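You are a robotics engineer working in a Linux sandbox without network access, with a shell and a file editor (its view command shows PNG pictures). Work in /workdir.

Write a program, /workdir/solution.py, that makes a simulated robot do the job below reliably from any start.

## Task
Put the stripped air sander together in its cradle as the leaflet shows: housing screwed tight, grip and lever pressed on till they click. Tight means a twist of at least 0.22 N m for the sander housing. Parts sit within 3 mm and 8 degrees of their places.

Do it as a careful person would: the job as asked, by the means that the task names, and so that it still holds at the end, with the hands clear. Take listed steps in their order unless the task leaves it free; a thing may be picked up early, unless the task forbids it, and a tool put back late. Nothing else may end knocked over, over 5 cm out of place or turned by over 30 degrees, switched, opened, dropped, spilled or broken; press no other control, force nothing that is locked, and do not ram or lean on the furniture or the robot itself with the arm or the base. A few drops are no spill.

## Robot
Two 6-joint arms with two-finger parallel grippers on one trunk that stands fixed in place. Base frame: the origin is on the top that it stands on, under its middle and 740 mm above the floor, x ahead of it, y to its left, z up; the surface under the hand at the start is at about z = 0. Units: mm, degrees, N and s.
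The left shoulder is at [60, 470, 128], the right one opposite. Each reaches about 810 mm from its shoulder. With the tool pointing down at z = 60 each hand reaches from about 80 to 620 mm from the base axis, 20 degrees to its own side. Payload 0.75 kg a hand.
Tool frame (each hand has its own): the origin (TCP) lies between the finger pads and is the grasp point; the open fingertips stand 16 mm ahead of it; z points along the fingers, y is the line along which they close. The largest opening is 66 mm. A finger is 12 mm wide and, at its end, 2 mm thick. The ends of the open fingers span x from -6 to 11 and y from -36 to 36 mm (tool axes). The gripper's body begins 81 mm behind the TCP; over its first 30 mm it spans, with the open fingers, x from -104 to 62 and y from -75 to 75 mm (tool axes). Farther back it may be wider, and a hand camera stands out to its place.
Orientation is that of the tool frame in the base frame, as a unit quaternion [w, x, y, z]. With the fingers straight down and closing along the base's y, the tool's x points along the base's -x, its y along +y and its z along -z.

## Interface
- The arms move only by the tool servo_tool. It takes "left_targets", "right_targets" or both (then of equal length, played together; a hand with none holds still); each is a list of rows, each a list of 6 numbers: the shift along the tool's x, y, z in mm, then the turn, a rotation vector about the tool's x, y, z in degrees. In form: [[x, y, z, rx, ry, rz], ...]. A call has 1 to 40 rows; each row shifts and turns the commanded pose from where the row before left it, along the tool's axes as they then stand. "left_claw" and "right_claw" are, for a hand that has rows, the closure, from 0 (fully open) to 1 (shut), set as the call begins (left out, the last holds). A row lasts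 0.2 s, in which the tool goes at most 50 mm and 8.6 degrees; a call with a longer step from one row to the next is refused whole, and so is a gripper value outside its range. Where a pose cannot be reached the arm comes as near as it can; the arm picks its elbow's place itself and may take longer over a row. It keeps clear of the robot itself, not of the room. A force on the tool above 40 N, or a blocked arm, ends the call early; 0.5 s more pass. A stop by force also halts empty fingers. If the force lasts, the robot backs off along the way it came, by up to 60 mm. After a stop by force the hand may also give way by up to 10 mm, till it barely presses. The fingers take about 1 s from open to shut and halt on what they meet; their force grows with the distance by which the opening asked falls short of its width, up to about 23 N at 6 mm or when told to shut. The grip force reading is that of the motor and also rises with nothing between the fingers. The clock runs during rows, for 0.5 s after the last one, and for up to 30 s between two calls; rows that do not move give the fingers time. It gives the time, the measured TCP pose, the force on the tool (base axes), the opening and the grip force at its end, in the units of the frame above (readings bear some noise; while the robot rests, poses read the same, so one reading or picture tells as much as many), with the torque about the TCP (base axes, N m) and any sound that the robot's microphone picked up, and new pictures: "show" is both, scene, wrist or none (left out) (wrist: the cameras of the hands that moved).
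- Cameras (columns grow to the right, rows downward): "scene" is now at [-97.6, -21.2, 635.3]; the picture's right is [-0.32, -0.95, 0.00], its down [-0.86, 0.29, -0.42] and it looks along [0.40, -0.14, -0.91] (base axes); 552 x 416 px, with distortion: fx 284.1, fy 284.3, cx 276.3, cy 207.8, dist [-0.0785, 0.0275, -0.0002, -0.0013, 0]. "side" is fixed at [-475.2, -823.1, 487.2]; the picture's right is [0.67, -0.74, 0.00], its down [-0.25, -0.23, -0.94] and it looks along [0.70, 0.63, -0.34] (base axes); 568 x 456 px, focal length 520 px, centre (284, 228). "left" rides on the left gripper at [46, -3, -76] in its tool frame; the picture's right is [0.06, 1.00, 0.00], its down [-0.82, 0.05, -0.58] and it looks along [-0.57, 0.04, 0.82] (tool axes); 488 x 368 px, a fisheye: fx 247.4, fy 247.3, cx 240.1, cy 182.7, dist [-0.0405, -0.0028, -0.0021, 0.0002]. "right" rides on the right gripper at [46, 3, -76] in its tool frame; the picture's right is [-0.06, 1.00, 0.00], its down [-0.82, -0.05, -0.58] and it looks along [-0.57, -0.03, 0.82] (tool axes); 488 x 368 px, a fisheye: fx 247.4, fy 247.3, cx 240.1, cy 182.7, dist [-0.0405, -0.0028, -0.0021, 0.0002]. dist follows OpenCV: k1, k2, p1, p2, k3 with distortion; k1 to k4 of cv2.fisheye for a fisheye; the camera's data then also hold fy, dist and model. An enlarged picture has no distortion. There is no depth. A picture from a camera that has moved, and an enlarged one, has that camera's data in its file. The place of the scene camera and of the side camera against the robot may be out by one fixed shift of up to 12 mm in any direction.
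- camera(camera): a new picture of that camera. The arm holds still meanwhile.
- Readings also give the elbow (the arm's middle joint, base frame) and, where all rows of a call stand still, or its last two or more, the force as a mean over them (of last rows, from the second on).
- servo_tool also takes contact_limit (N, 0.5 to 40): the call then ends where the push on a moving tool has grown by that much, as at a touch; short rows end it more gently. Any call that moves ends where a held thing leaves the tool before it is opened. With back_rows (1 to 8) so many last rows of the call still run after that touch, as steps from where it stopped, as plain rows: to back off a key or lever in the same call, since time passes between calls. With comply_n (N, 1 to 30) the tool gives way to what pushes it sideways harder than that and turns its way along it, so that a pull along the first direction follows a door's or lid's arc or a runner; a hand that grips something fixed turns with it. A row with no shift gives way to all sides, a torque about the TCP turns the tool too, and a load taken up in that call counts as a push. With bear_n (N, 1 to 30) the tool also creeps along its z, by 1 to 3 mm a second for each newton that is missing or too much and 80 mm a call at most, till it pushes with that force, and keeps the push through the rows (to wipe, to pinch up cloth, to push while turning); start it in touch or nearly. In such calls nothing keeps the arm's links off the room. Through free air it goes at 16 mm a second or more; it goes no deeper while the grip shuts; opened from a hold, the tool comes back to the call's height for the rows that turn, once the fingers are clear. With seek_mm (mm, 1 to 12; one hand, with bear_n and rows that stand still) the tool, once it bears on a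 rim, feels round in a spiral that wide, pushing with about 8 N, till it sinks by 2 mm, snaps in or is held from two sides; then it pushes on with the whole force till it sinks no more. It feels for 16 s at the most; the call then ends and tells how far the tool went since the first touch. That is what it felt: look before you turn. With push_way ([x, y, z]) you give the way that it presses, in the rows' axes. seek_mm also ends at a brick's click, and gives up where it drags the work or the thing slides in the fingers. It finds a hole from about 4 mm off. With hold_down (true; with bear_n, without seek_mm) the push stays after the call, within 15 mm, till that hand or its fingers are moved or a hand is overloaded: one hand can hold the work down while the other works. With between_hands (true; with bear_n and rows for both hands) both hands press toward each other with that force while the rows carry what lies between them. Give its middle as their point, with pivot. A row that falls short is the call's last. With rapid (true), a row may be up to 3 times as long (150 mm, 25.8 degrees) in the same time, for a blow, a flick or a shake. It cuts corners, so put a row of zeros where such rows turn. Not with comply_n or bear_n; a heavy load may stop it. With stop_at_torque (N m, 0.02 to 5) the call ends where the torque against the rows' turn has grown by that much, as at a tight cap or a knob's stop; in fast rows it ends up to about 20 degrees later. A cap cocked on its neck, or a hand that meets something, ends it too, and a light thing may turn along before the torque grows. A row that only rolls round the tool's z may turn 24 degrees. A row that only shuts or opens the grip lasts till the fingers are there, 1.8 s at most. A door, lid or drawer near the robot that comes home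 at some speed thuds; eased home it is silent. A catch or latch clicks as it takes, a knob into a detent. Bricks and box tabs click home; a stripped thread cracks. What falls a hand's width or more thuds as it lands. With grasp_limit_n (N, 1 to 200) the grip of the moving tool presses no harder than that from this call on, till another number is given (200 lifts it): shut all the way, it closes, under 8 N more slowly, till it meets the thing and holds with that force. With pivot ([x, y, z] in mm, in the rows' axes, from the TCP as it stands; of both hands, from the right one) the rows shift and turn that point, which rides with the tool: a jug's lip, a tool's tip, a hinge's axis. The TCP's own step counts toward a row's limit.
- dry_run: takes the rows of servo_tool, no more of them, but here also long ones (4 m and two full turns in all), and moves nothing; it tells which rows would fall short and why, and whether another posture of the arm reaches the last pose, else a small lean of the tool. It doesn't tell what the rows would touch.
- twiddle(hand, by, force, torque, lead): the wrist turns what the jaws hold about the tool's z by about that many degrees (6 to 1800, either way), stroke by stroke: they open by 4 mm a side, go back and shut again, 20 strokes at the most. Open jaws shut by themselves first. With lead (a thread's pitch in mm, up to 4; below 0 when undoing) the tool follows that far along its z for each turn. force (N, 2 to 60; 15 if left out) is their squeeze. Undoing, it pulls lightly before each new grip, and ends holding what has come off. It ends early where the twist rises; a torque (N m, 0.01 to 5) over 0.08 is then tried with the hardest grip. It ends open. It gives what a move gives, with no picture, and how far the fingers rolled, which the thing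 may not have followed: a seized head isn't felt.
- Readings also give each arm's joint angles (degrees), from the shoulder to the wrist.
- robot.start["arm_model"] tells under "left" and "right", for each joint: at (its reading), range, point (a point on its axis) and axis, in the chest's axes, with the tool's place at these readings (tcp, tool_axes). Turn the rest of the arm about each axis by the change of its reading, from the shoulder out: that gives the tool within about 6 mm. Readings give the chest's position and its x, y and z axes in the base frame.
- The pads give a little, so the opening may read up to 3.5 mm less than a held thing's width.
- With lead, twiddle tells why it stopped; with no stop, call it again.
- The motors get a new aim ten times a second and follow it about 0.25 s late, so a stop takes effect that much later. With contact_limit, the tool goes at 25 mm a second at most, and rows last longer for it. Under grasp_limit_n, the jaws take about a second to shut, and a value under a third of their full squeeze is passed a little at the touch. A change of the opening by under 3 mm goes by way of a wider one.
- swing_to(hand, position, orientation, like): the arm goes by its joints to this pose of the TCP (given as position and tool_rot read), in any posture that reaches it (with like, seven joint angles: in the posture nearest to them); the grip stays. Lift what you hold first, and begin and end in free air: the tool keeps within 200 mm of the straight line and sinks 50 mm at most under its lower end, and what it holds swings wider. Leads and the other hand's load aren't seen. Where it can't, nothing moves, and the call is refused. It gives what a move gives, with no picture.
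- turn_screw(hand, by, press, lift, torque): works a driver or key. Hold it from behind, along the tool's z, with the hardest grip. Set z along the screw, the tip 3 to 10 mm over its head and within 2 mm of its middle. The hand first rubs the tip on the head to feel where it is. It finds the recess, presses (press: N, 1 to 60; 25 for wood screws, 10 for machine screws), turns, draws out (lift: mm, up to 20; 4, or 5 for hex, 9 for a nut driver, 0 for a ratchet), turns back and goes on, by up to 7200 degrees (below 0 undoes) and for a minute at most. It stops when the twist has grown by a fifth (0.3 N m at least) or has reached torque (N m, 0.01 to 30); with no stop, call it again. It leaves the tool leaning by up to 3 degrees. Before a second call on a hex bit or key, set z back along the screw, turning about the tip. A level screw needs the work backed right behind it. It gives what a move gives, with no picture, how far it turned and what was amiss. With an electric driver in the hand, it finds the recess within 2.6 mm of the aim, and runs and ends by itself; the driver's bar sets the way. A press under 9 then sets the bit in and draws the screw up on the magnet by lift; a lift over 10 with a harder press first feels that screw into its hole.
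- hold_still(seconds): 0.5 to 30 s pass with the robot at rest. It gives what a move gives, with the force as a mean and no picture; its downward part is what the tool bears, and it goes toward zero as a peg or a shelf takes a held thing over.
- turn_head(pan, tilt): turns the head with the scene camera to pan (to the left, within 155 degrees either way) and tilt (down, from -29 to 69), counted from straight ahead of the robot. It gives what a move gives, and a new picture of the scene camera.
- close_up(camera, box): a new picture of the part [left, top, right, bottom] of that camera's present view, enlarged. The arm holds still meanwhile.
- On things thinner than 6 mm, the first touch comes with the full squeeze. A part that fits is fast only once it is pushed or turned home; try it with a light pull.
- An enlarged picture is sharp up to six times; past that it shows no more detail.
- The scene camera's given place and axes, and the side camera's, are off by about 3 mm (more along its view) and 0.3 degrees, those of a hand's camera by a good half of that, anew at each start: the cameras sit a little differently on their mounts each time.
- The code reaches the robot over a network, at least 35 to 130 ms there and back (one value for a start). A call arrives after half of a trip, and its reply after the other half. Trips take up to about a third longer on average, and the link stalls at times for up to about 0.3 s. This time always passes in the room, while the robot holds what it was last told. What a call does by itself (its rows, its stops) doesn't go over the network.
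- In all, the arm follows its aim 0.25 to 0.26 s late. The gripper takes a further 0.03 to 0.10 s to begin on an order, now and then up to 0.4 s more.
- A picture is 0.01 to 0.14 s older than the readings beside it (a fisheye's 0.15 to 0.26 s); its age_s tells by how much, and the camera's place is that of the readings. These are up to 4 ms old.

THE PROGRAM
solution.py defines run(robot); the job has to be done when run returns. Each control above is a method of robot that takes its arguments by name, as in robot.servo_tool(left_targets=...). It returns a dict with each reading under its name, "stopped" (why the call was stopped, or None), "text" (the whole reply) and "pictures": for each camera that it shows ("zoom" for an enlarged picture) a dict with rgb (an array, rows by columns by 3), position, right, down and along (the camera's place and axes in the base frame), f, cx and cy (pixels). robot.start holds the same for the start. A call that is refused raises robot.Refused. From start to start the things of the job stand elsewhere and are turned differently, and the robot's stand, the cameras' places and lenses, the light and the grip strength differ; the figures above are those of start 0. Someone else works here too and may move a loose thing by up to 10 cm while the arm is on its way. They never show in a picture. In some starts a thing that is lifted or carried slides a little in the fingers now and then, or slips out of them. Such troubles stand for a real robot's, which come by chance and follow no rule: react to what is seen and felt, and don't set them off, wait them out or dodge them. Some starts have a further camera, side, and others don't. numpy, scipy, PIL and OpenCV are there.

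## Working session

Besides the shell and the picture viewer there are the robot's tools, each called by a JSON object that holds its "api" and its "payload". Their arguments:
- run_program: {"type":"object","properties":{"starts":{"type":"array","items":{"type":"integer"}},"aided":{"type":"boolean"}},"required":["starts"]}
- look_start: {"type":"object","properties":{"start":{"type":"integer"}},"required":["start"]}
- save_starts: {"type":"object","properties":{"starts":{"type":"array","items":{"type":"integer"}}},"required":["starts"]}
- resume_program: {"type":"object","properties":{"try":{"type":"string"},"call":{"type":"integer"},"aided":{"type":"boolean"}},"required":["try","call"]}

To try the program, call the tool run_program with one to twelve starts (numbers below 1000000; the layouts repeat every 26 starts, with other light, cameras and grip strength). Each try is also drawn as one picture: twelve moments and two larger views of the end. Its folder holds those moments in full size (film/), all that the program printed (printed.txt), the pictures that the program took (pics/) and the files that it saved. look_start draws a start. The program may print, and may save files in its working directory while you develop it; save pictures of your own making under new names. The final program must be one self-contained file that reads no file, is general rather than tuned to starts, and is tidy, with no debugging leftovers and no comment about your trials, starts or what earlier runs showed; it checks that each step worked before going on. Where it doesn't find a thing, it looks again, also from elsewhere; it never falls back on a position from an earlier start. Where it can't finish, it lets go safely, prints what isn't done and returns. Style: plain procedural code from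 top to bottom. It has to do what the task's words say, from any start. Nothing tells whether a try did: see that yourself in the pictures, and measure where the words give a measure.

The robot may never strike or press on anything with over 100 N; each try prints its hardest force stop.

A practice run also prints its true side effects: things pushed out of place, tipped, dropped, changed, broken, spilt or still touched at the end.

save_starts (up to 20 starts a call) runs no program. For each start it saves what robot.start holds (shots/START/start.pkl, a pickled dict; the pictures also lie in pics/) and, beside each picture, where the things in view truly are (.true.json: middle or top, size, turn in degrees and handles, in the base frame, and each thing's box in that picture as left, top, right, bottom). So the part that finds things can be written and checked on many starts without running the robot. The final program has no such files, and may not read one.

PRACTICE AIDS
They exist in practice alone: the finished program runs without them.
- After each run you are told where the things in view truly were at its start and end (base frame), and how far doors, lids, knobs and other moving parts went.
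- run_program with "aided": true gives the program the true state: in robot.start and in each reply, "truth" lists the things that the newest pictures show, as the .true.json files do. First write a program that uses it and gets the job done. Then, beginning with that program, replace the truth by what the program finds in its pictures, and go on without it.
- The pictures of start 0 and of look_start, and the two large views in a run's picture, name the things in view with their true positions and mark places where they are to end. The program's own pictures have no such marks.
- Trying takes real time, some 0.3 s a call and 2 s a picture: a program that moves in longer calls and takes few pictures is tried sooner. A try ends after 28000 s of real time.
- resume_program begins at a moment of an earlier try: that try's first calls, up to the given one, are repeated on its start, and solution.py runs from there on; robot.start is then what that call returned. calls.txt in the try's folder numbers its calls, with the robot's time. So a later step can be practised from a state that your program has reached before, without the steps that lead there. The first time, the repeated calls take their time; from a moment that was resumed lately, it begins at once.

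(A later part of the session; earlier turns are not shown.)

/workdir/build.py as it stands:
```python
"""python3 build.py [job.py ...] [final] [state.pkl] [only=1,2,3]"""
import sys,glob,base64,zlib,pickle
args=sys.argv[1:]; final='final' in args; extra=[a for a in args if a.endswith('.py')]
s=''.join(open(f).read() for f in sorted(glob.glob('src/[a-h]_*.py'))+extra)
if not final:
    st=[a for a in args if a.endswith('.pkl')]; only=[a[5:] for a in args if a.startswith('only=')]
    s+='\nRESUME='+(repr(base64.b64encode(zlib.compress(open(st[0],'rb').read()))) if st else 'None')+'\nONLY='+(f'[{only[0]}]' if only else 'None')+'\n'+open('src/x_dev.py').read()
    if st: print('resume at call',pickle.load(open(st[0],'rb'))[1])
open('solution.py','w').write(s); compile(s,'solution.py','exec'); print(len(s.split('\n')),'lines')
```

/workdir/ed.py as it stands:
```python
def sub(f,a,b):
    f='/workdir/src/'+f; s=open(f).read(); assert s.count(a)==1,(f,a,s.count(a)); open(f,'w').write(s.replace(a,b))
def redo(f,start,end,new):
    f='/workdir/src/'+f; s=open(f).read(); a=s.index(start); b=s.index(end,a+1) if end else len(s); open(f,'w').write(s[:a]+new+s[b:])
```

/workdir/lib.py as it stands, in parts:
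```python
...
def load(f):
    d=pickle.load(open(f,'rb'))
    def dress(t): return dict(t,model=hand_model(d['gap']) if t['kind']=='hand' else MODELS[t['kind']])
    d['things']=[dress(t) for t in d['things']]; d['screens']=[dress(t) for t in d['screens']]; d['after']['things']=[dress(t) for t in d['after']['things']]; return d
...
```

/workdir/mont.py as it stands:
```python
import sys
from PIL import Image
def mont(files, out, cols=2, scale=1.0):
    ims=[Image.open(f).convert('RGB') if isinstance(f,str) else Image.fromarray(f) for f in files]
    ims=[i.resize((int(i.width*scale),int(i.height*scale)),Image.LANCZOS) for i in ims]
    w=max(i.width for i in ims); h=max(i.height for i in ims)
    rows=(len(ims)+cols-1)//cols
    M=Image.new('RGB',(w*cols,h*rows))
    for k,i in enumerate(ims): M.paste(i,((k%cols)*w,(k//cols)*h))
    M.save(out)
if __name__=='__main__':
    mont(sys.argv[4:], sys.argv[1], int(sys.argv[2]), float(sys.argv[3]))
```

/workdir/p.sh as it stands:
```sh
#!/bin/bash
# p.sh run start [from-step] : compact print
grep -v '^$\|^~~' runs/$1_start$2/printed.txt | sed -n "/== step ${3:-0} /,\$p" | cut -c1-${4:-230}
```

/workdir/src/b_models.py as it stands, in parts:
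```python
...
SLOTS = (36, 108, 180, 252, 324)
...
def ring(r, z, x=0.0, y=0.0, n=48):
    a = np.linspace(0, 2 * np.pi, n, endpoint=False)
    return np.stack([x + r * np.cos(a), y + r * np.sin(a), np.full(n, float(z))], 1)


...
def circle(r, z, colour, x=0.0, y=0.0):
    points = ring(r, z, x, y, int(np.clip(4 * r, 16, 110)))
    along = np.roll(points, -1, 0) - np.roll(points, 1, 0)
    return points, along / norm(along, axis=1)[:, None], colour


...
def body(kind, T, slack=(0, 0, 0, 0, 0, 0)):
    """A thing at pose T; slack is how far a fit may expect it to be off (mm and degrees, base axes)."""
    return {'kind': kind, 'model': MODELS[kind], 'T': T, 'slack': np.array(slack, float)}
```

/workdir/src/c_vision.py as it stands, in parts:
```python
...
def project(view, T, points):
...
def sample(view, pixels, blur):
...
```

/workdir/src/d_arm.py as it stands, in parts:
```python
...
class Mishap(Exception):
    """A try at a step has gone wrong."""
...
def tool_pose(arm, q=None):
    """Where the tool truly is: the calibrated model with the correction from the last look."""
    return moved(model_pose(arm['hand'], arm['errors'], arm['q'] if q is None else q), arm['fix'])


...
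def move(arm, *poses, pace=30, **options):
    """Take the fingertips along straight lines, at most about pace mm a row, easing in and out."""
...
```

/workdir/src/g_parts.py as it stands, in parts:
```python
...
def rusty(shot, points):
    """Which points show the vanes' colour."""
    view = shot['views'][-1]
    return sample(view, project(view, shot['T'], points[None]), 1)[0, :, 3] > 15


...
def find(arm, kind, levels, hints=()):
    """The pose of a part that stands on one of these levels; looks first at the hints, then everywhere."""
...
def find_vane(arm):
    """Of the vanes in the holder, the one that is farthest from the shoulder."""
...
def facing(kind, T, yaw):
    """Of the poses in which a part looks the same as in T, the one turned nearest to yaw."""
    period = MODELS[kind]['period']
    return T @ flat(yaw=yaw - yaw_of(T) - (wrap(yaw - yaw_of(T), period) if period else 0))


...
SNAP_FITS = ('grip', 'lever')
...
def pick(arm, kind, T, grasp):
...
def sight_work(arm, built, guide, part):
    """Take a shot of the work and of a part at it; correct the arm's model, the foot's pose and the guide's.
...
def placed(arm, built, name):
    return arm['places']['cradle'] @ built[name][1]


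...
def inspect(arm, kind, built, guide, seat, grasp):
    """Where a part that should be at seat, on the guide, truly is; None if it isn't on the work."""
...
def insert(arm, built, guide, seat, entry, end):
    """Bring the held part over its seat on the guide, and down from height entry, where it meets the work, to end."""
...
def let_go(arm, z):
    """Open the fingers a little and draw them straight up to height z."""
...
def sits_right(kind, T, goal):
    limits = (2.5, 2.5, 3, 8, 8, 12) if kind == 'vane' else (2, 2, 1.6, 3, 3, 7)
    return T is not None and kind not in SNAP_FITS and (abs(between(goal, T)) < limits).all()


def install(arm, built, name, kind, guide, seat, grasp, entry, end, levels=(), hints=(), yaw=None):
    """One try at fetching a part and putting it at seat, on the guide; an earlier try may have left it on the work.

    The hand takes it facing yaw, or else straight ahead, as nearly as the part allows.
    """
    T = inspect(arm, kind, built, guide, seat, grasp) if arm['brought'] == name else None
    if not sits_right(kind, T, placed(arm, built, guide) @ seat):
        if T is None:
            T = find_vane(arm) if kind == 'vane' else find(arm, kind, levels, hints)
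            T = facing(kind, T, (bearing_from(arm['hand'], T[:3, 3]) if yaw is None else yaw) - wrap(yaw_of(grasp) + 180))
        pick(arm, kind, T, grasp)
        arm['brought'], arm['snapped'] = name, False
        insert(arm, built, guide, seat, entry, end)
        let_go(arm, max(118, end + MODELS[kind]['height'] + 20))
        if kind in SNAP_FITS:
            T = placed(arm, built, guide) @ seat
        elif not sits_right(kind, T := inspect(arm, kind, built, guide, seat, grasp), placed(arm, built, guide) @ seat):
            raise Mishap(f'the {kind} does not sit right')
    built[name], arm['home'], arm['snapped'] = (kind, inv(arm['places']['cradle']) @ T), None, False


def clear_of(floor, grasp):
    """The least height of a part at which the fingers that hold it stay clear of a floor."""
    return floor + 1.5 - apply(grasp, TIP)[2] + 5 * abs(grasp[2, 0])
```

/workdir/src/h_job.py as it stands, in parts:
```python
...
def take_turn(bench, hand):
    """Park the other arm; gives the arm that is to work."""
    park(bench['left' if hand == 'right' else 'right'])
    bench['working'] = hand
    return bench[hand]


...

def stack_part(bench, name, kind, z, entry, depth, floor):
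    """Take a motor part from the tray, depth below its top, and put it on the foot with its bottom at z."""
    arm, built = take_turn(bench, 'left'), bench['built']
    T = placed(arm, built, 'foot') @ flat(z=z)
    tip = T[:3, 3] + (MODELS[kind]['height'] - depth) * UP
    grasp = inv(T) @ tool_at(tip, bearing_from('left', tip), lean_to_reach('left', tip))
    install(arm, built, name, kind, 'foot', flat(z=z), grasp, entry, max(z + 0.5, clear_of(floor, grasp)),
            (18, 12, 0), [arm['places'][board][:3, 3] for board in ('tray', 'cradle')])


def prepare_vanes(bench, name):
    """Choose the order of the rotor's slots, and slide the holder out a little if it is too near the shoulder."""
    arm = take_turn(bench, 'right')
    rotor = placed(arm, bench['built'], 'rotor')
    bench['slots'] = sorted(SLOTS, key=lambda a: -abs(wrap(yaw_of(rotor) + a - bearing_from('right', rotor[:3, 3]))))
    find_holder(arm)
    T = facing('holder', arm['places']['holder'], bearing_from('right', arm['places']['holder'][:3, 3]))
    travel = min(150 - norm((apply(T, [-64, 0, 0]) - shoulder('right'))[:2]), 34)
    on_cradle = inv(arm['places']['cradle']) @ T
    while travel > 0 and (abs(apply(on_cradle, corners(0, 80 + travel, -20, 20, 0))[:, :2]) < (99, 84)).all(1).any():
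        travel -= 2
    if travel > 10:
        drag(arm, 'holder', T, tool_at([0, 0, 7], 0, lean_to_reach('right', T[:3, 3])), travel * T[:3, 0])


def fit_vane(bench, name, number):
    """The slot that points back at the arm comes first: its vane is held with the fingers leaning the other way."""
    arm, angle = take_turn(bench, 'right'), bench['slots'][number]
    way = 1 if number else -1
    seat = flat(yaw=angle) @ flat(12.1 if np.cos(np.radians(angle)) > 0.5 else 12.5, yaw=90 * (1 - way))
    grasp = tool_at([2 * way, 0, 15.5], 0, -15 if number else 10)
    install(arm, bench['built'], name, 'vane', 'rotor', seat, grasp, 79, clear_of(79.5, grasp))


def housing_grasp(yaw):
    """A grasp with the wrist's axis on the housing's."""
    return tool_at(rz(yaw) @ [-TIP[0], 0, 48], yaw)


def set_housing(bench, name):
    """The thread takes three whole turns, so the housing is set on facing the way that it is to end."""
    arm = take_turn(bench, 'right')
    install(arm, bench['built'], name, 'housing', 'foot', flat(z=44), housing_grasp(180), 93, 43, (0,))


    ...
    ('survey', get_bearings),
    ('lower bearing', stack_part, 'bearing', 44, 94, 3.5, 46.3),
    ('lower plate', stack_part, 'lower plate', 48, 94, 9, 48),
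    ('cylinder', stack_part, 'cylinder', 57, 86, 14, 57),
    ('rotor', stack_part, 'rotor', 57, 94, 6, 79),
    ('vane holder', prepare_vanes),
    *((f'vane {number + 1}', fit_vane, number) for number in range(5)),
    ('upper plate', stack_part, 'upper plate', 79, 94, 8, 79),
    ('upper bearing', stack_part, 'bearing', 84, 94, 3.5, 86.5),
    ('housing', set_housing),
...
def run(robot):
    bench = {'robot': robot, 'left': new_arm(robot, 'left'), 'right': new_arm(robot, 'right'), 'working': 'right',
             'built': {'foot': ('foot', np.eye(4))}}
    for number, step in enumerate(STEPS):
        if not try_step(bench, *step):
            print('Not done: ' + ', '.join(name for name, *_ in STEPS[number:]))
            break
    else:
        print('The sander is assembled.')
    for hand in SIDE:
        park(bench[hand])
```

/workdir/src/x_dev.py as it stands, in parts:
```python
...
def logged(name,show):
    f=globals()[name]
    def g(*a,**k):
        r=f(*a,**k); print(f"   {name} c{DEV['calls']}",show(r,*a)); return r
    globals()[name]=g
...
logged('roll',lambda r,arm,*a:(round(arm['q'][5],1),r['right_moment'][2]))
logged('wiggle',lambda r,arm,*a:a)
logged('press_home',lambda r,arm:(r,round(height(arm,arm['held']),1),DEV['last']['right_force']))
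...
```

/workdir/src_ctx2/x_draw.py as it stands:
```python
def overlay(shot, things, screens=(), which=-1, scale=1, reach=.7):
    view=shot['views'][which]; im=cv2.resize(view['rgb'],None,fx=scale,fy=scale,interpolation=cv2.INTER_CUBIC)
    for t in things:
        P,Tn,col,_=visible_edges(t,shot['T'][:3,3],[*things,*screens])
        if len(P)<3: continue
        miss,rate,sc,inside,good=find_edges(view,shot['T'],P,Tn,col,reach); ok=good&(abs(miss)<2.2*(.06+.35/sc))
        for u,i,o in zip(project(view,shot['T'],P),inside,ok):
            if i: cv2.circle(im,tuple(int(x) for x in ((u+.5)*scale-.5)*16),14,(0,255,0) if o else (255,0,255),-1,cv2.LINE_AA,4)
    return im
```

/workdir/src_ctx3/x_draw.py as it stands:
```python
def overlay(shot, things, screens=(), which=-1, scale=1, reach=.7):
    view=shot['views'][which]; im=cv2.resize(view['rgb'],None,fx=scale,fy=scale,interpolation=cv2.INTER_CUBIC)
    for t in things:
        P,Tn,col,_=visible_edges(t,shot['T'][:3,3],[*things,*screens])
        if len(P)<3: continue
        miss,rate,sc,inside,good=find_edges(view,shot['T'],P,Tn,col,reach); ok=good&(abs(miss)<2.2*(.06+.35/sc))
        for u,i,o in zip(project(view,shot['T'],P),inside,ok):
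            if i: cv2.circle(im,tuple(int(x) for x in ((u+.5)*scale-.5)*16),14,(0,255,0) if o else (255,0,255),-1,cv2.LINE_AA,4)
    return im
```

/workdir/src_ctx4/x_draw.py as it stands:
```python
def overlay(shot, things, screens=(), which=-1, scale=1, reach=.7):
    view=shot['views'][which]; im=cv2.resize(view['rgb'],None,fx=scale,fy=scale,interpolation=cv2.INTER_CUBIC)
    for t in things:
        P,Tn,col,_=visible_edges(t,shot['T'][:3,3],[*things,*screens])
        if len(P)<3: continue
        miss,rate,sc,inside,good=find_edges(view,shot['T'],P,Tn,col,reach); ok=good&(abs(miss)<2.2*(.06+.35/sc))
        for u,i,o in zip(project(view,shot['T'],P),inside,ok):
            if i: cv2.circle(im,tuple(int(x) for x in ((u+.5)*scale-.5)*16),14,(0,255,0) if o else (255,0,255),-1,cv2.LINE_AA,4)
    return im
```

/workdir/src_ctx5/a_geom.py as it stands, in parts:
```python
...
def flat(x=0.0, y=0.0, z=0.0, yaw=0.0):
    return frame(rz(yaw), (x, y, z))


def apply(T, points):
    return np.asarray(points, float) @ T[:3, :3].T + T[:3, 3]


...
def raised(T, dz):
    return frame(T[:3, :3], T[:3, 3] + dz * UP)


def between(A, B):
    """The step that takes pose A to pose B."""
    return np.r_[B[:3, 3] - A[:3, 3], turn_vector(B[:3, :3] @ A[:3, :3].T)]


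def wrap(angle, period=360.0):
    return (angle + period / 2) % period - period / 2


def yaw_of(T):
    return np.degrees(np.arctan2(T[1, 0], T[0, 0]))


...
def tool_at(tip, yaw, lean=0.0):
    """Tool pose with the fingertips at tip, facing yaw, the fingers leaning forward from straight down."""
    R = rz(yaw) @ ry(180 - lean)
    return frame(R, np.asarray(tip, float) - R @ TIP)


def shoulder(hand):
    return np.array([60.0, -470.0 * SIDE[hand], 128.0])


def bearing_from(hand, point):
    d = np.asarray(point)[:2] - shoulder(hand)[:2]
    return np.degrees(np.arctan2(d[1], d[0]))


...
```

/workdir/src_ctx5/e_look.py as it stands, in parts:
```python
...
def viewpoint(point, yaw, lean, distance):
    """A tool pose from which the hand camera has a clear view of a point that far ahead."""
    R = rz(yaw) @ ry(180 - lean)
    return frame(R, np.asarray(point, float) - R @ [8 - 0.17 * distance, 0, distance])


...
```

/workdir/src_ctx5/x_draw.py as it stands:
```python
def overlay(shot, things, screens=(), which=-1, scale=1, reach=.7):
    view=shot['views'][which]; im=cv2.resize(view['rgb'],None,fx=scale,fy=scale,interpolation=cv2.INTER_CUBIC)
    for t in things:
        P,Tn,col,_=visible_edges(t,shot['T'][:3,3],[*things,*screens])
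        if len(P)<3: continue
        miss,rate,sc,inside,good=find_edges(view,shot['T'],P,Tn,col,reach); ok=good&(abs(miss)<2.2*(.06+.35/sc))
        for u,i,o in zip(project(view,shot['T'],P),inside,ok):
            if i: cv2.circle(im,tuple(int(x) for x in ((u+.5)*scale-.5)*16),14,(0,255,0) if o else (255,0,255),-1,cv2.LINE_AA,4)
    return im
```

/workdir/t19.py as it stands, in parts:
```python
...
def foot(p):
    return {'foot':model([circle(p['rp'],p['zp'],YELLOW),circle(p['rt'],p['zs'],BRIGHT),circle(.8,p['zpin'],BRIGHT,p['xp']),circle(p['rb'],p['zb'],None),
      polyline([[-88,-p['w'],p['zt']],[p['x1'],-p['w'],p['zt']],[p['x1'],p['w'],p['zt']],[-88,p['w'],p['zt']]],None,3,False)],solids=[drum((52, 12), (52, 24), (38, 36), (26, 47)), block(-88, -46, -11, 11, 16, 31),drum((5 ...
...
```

```bash
cd /workdir && cp -r src src_ctx6 && cat > tmp/e1.py <<'EOF'
from ed import *
# rotor bias, housing yaw
sub('h_job.py','''def stack_part(bench, name, kind, z, entry, depth, floor):
    """Take a motor part from the tray, depth below its top, and put it on the foot with its bottom at z."""
    arm, built = take_turn(bench, 'left'), bench['built']
    T = placed(arm, built, 'foot') @ flat(z=z)
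''','''def stack_part(bench, name, kind, seat, entry, depth, floor):
    """Take a motor part from the tray, depth below its top, and put it at its seat on the foot."""
    arm, built = take_turn(bench, 'left'), bench['built']
    T = placed(arm, built, 'foot') @ seat
''')
sub('h_job.py',"'foot', flat(z=z), grasp, entry, max(z + 0.5, clear_of(floor, grasp)),","'foot', seat, grasp, entry, max(T[2, 3] + 0.5, clear_of(floor, grasp)),")
for a,b in [("'bearing', 44,","'bearing', flat(z=44),"),("'lower plate', 48,","'lower plate', flat(z=48),"),("'cylinder', 57,","'cylinder', flat(z=57),"),
            ("'rotor', 57,","'rotor', flat(-0.7, 0, 57),"),("'upper plate', 79,","'upper plate', flat(z=79),"),("'bearing', 84,","'bearing', flat(z=84),")]:
    sub('h_job.py',a,b)
sub('h_job.py',"'foot', flat(z=44), housing_grasp(180)","'foot', flat(z=44, yaw=-2), housing_grasp(180)")
sub('h_job.py',"fit_vane, number) for number in range(5))","fit_vane, 4 - number) for number in range(5))")
sub('h_job.py','''    """Choose the order of the rotor's slots, and slide the holder out a little if it is too near the shoulder."""
    arm = take_turn(bench, 'right')
    rotor = placed(arm, bench['built'], 'rotor')
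    bench['slots'] = sorted(SLOTS, key=lambda a: -abs(wrap(yaw_of(rotor) + a - bearing_from('right', rotor[:3, 3]))))
''','''    """If the holder is too near the shoulder, slide it out a little."""
    arm = take_turn(bench, 'right')
''')
redo('h_job.py','def fit_vane(','def housing_grasp','''def read_rotor(bench):
    """Look down on the rotor and note its empty slots; True instead if a vane has been left on top of the motor."""
    arm, built = bench['right'], bench['built']
    top = apply(placed(arm, built, 'rotor'), [0, 0, 22])
    move(arm, raised(tool_pose(arm), 10), viewpoint(top, bearing_from('right', top), 0, 60), opening=40)
    shot, _ = sight_work(arm, built, 'rotor', body('cylinder', placed(arm, built, 'cylinder')))
    slots = [placed(arm, built, 'rotor') @ flat(yaw=angle) for angle in SLOTS]
    lands = np.vstack([ring(r, 22, n=90)[int(180 / r / 2):18 - int(180 / r / 2) + 1] for r in (11, 13, 15)] + [ring(r, 22, n=90)[:18] for r in (24, 26, 28)])
    if sum(rusty(shot, apply(slot, lands)).sum() for slot in slots) > 3:
        return True
    middle = np.linspace([11, 0, 21], [15, 0, 21], 9)
    bench['empty'] = [angle for angle, slot in zip(SLOTS, slots) if rusty(shot, apply(slot, middle)).mean() < 0.4]
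    return False


def fit_vane(bench, name, remaining):
    """The slot that points back at the arm comes first: its vane is held with the fingers leaning the other way."""
    arm, built = take_turn(bench, 'right'), bench['built']
    stray = arm['brought'] == name and read_rotor(bench)
    if len(bench['empty']) <= remaining:
        return
    rotor = placed(arm, built, 'rotor')
    away, angle = max((abs(wrap(yaw_of(rotor) + a - bearing_from('right', rotor[:3, 3]))), a) for a in bench['empty'])
    way, lean = (1, -15) if away < 146 else (-1, 10)
    seat = flat(yaw=angle) @ flat(12.1 if np.cos(np.radians(angle)) > 0.5 else 12.5, yaw=90 * (1 - way))
    grasp = tool_at([2 * way, 0, 15.5], 0, lean)
    T = inspect(arm, 'vane', built, 'rotor', seat, grasp) if stray else None
    if T is None:
        T = find_vane(arm)
        T = facing('vane', T, bearing_from('right', T[:3, 3]))
    pick(arm, 'vane', T, grasp)
    arm['brought'] = name
    insert(arm, built, 'rotor', seat, 79, clear_of(79.5, grasp))
    let_go(arm, 110)
    if read_rotor(bench) or len(bench['empty']) > remaining:
        raise Mishap('the vane is not in its slot')


''')
sub('h_job.py',"""'built': {'foot': ('foot', np.eye(4))}}""","""'built': {'foot': ('foot', np.eye(4))}, 'empty': SLOTS}""")
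sub('g_parts.py',"""    limits = (2.5, 2.5, 3, 8, 8, 12) if kind == 'vane' else (2, 2, 1.6, 3, 3, 7)
    return T is not None and kind not in SNAP_FITS and (abs(between(goal, T)) < limits).all()""","""    return T is not None and kind not in SNAP_FITS and (abs(between(goal, T)) < (2, 2, 1.6, 3, 3, 7)).all()""")
sub('g_parts.py',"T = find_vane(arm) if kind == 'vane' else find(arm, kind, levels, hints)","T = find(arm, kind, levels, hints)")
sub('g_parts.py',"levels=(), hints=(), yaw=None","levels, hints=(), yaw=None")
s=open('src/x_dev.py').read()
s=s.replace("logged('wiggle'","logged('read_rotor',lambda r,bench:(r,bench['empty'],round(yaw_of(bench['built']['rotor'][1]),1)))\nlogged('rusty',lambda r,shot,points:(len(r),int(r.sum())))\nlogged('wiggle'")
open('src/x_dev.py','w').write(s)
EOF
PYTHONPATH=. python3 tmp/e1.py && for s in 1 5 8; do python3 build.py runs/034_start$s/state_6.pkl only=6,7,8,9,10; done; cat sh.py; cat lib.py
```

```text
resume at call 220
1428 lines
resume at call 207
1428 lines
resume at call 328
1428 lines
"""python3 sh.py cols scale which files... -> tmp/a.png"""
from lib import *
a=sys.argv[1:]; refit='refit' in a; mont([shown(f,int(a[2]),refit) for f in a[3:] if f!='refit'],'tmp/a.png',int(a[0]),float(a[1]))
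"""dev: load the sources (without the job) for offline tests"""
import glob,pickle,json,time,sys
from PIL import Image
from mont import mont
for f in sorted(glob.glob("/workdir/src/[a-h]_*.py")): exec(compile(open(f).read(),f,'exec'))
exec(open('/workdir/src/x_draw.py').read())
np.set_printoptions(precision=2,suppress=True,linewidth=200)
def load(f):
    d=pickle.load(open(f,'rb'))
    def dress(t): return dict(t,model=hand_model(d['gap']) if t['kind']=='hand' else MODELS[t['kind']])
    d['things']=[dress(t) for t in d['things']]; d['screens']=[dress(t) for t in d['screens']]; d['after']['things']=[dress(t) for t in d['after']['things']]; return d
def shown(f,which=-1,refit=False,scale=1):
    d=load(f)
    if refit: fit(d['shot'],d['things'],d['reaches'],d['screens']); sh,th=d['shot'],d['things']
    else: sh,th=dict(d['shot'],T=d['after']['T']),d['after']['things']
    im=overlay(sh,th,d['screens'],which if which<len(sh['views']) else -1,scale,d['reaches'][-1]); cv2.putText(im,f[5:-4].replace('_start','/')+f" {th[-1]['match']:.2f}",(3,14),0,.5,(255,255,255),1,cv2.LINE_AA); return im
```

```bash
cd /workdir && cat > tmp/e2.py <<'EOF'
from ed import *
sub('h_job.py',"""    lands = np.vstack([ring(r, 22, n=90)[int(180 / r / 2):18 - int(180 / r / 2) + 1] for r in (11, 13, 15)] + [ring(r, 22, n=90)[:18] for r in (24, 26, 28)])
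""","""    lands = np.vstack([ring(r, 22, n=90)[5:14] for r in (11, 13, 15)] + [ring(r, 22, n=90)[:18] for r in (24, 26, 28)])
""")
EOF
PYTHONPATH=. python3 tmp/e2.py && python3 build.py runs/034_start1/state_6.pkl only=6,7,8,9,10
```

```text
resume at call 220
1428 lines
```

{"api": "resume_program", "payload": {"try": "runs/034_start1", "call": 220}}

```text
start 1: the program ran to its end; ended at 562 s after 202 calls; force stops 0; side effects: none; picture: runs/035_start1/film.png
truly, at the start (base frame, mm): ball bearing middle [279.0, 74.0, 22.0], turned -77.0 degrees; ball bearing middle [262.0, 152.0, 22.0], turned -77.0 degrees; bronze end plate middle [244.0, 230.0, 23.0], turned -47.0 degrees; motor cylinder middle [340.0, 170.0, 29.0], turned -52.0 degrees; slotted rotor middle [357.0, 92.0, 29.0], turned -67.0 degrees; bronze end plate middle [322.0, 248.0, 23.0], turned -117.0 degrees; rotor vane middle [93.0, -295.0, 21.0], turned -86.0 degrees; rotor vane middle [96.0, -327.0, 21.0], turned -86.0 degrees; rotor vane middle [98.0, -359.0, 21.0], turned -86.0 degrees; sander housing middle [358.0, -322.0, 32.0], turned -59.0 degrees; palm grip middle [304.0, -483.0, 24.0], turned -88.0 degrees; paddle lever middle [236.0, -484.0, 36.0], turned -88.0 degrees; lever rest middle [274.0, -484.0, 28.0], turned -88.0 degrees; leaflet middle [593.0, -390.0, 133.0], turned -104.0 degrees; motor parts board middle [301.0, 161.0, 9.0], turned -77.0 degrees; vane holder middle [93.0, -295.0, 9.0], turned -86.0 degrees
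truly, at the end (base frame, mm): ball bearing middle [279.0, 75.0, 22.0], turned -77.0 degrees; ball bearing middle [269.0, -101.0, 48.0], turned -91.0 degrees; bronze end plate middle [269.0, -100.0, 53.0], turned -91.0 degrees; motor cylinder middle [268.0, -101.0, 68.0], turned -88.0 degrees; slotted rotor middle [269.0, -101.0, 68.0], turned -89.0 degrees; bronze end plate middle [322.0, 248.0, 23.0], turned -117.0 degrees; rotor vane middle [84.0, -198.0, 21.0], turned -86.0 degrees; rotor vane middle [262.0, -111.0, 68.0], turned -125.0 degrees; rotor vane middle [276.0, -110.0, 68.0], turned 125.0 degrees; rotor vane middle [280.0, -97.0, 68.0], turned -161.0 degrees; sander housing middle [358.0, -322.0, 32.0], turned -59.0 degrees; palm grip middle [304.0, -483.0, 24.0], turned -88.0 degrees; paddle lever middle [236.0, -484.0, 36.0], turned -88.0 degrees; lever rest middle [274.0, -484.0, 28.0], turned -88.0 degrees; leaflet middle [593.0, -390.0, 133.0], turned -104.0 degrees; motor parts board middle [301.0, 161.0, 9.0], turned -77.0 degrees
                                                                                                                                                                                                                                                                                                                                                                                                                                                                                                                                                                                                                                                                                                                                                                                                                                                                                                                                                                                                                                                                                                                                                                                                                                                                                                                                                                               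                                                                                                                                                                                                                                                                                                                                                                                                                                                                                                                                                                                                                                                                                                                                                                                                                                                                                                                           
real 344 | vane 1 c223: cannot find a vane | vane 1 c231: cannot find a vane | vane 5 c377: cannot find a vane | vane 5 c385: cannot find a vane | vane 5 c393: cannot find a vane | vane 5 c401: cannot find a vane | vane 5 c409: cannot find a vane | vane 5 c417: cannot find a vane
```

```bash
cd /workdir && ./p.sh 035 1 6 200 | grep -v 'settle\|lower to' | head -90
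```

```text
== step 6 at call 220 t 0
   [f001_holder c223]  holder m0.73/100 [-1.4   0.76  0.    0.    0.   -0.46]
   [f002_vane c223]  vane m0.54/76 [ 0.36  0.71  0.    0.    0.   -1.36]
   [f003_vane c223]  vane m0.51/76 [0.24 0.27 0.   0.   0.   0.68]
   [f004_vane c223]  vane m0.61/76 [0.22 0.61 0.   0.   0.   0.34]
   rusty c223 (8, 0)
   [f005_vane c223]  vane m0.75/76 [0.21 0.21 0.   0.   0.   3.64]
   rusty c223 (8, 0)
   [f006_vane c223]  vane m0.82/80 [ 0.04  0.5   0.    0.    0.   -0.76]
   rusty c223 (8, 0)
vane 1: cannot find a vane
   [f007_holder c231]  holder m0.73/100 [ 0.45 -0.22  0.    0.    0.   -0.34]
   [f008_vane c231]  vane m0.59/76 [ 0.31  0.69  0.    0.    0.   -2.8 ]
   [f009_vane c231]  vane m0.66/76 [ 0.3   0.49  0.    0.    0.   -1.25]
   rusty c231 (8, 0)
   [f010_vane c231]  vane m0.75/76 [ 0.2   0.15  0.    0.    0.   -1.19]
   rusty c231 (8, 0)
   [f011_vane c231]  vane m0.83/76 [0.64 0.94 0.01 0.   0.   5.22]
   rusty c231 (8, 0)
   [f012_vane c231]  vane m0.86/80 [-0.44  0.09  0.    0.    0.    0.37]
   rusty c231 (8, 3)
vane 1: cannot find a vane
   [f013_holder c239]  holder m0.86/100 [ 0.26 -0.02  0.    0.    0.   -0.44]
   [f014_vane c239]  vane m0.75/76 [ 0.23  0.69  0.01  0.    0.   -2.61]
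   rusty c239 (8, 0)
   [f015_vane c239]  vane m0.89/76 [ 0.17  0.36  0.    0.    0.   -1.56]
   rusty c239 (8, 0)
   [f016_vane c239]  vane m0.89/76 [ 0.06  0.26  0.    0.    0.   -0.66]
   rusty c239 (8, 7)
   [f017_vane c242]  vane m0.99/88 [ 2.02  1.04 -0.08  2.22 -1.1  -0.01]
   rusty c242 (8, 8)
   take_hold c249 1.9
   [f018_rotor c254] [-0.72  0.82 -0.19 -0.01  0.03 -0.01] cradle m1.00/105  foot m0.88/157 [-0.06  0.09  0.    0.    0.    0.87] rotor m0.93/68 [-0.08 -0.58  0.34  0.    0.    0.06]
   [f019_vane c254]  vane m0.94/36 [-1.16 -0.05  0.61 -0.69  0.89 -1.07]
   check_held c254 (array([ 3.13, -0.2 , 29.77]), array([ 0.18,  0.01, -0.98]), 1.9)
   [f020_rotor c268] [-0.39  0.56  0.26 -0.18 -0.21 -0.04] cradle m1.00/123  foot m0.87/185 [-0.11 -0.14  0.    0.    0.   -0.  ] rotor m0.95/140 [ 0.11 -0.15  0.2  -0.   -0.    0.94]
   rusty c268 (81, 0)
   rusty c268 (81, 0)
   rusty c268 (81, 0)
   rusty c268 (81, 0)
   rusty c268 (81, 0)
   rusty c268 (9, 0)
   rusty c268 (9, 0)
   rusty c268 (9, 0)
   rusty c268 (9, 0)
   rusty c268 (9, 9)
   read_rotor c268 (False, [36, 108, 180, 252], np.float64(-0.9))
== step 7 at call 268 t 346.6
   [f021_holder c271]  holder m0.90/100 [-1.29  0.11  0.    0.    0.   -0.65]
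   [f022_vane c271]  vane m0.80/76 [ 0.24  0.57  0.    0.    0.   -2.46]
   rusty c271 (8, 0)
   [f023_vane c271]  vane m0.97/76 [ 0.06  0.15  0.    0.    0.   -0.95]
   rusty c271 (8, 0)
   [f024_vane c271]  vane m0.04/76 [ 0.04 -0.45 -0.    0.    0.    0.04]
   [f025_vane c271]  vane m1.00/76 [0.17 0.55 0.   0.   0.   2.24]
   rusty c271 (8, 8)
   [f026_vane c274]  vane m0.86/76 [ 0.02 -0.87  0.06 -2.54  0.29 -0.36]
   rusty c274 (8, 8)
   take_hold c281 1.9
   [f027_rotor c286] [ 0.98  0.33 -0.31 -0.1   0.31  0.12] cradle m1.00/104  foot m0.93/112 [-0.1   0.14  0.    0.    0.    0.42] rotor m0.96/140 [-0.1   0.46 -0.    0.    0.   -0.06]
   [f028_vane c286]  vane m0.91/22 [ 0.26  0.16 -0.17  0.13  0.22 -0.03]
   check_held c286 (array([-0.82, -0.29, 30.72]), array([-0.26,  0.  , -0.97]), 1.9)
   [f029_rotor c304] [-0.92 -0.08  0.3  -0.03 -0.26 -0.18] cradle m1.00/124  foot m0.89/187 [ 0.19 -0.09  0.    0.    0.    0.04] rotor m0.94/138 [-0.06 -0.61  0.02  0.    0.   -1.33]
   rusty c304 (81, 0)
   rusty c304 (81, 0)
   rusty c304 (81, 0)
   rusty c304 (81, 0)
   rusty c304 (81, 0)
   rusty c304 (9, 9)
   rusty c304 (9, 0)
   rusty c304 (9, 0)
   rusty c304 (9, 0)
   rusty c304 (9, 9)
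   read_rotor c304 (False, [108, 180, 252], np.float64(-2.3))
== step 8 at call 304 t 400.3
   [f030_holder c307]  holder m0.91/100 [ 0.08 -0.17  0.    0.    0.   -0.97]
   [f031_vane c307]  vane m0.88/76 [ 0.24  0.6   0.    0.    0.   -2.88]
   rusty c307 (8, 0)
   [f032_vane c307]  vane m0.99/76 [-0.06  0.21  0.    0.    0.   -1.63]
   rusty c307 (8, 6)
   [f033_vane c310]  vane m0.88/76 [ 1.16 -1.02  0.08 -3.45  0.87  3.08]
   rusty c310 (8, 8)
   take_hold c319 1.9
   [f034_rotor c324] [-0.03 -1.96 -0.04  0.56 -0.07  0.07] cradle m1.00/111  foot m0.86/126 [ 0.03  0.29  0.    0.    0.   -0.01] rotor m0.98/134 [ 0.21  0.67 -0.03 -0.    0.    0.03]
   [f035_vane c324]  vane m1.00/25 [-0.18  0.47 -0.32 -0.85 -0.83 -0.12]
   check_held c324 (array([ 0.03, -0.15, 30.04]), array([-0.25, -0.01, -0.97]), 1.9)
   [f036_rotor c339] [-0.32  1.28 -0.05 -0.28 -0.03  0.16] cradle m1.00/125  foot m0.91/187 [ 0.07 -0.17  0.    0.    0.   -0.16] rotor m0.95/141 [-0.25 -0.57  0.07 -0.   -0.    5.41]
   rusty c339 (81, 0)
   rusty c339 (81, 0)
   rusty c339 (81, 0)
```

```bash
cd /workdir && cat > t29.py <<'EOF'
from lib import *
ims=[]
for f in sys.argv[1:]:
    d=load(f); v=d['shot']['views'][-1]; T=d['after']['T']; th=d['after']['things'][-1]
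    c=project(v,T,apply(th['T'],[[0,0,10]]))[0].astype(int)
    g=np.dstack(np.meshgrid(np.arange(-40,40,.25)+c[0],np.arange(-40,40,.25)+c[1]))
    s=sample(v,g,1); raw=cv2.remap(v['rgb'],g.astype(np.float32),None,cv2.INTER_NEAREST)
    p=(project(v,T,apply(th['T'],ring(1,21,n=8)))-c+40)*4
    for q in p: cv2.circle(raw,tuple(q.astype(int).tolist()),1,(0,255,0))
    ims+= [raw, np.dstack([np.clip(s[...,3]*5,0,255)]*3).astype(np.uint8)]
    pp=project(v,T,apply(th['T'],ring(1,21,n=8))[None]); print(f, sample(v,pp,1)[0].mean(0), s[...,3].max())
mont(ims,'tmp/a.png',4,1)
EOF
python3 t29.py runs/035_start1/f00{2,4,6}_vane.pkl runs/035_start1/f025_vane.pkl
```

```text
runs/035_start1/f002_vane.pkl [253.55 200.76 147.67  -0.  ] 36.635456
runs/035_start1/f004_vane.pkl [249.64 184.5  138.68   6.87] 34.811863
runs/035_start1/f006_vane.pkl [245.87 183.3  137.65   5.65] 17.16641
runs/035_start1/f025_vane.pkl [245.51 172.08 132.05  16.37] 30.312569
```

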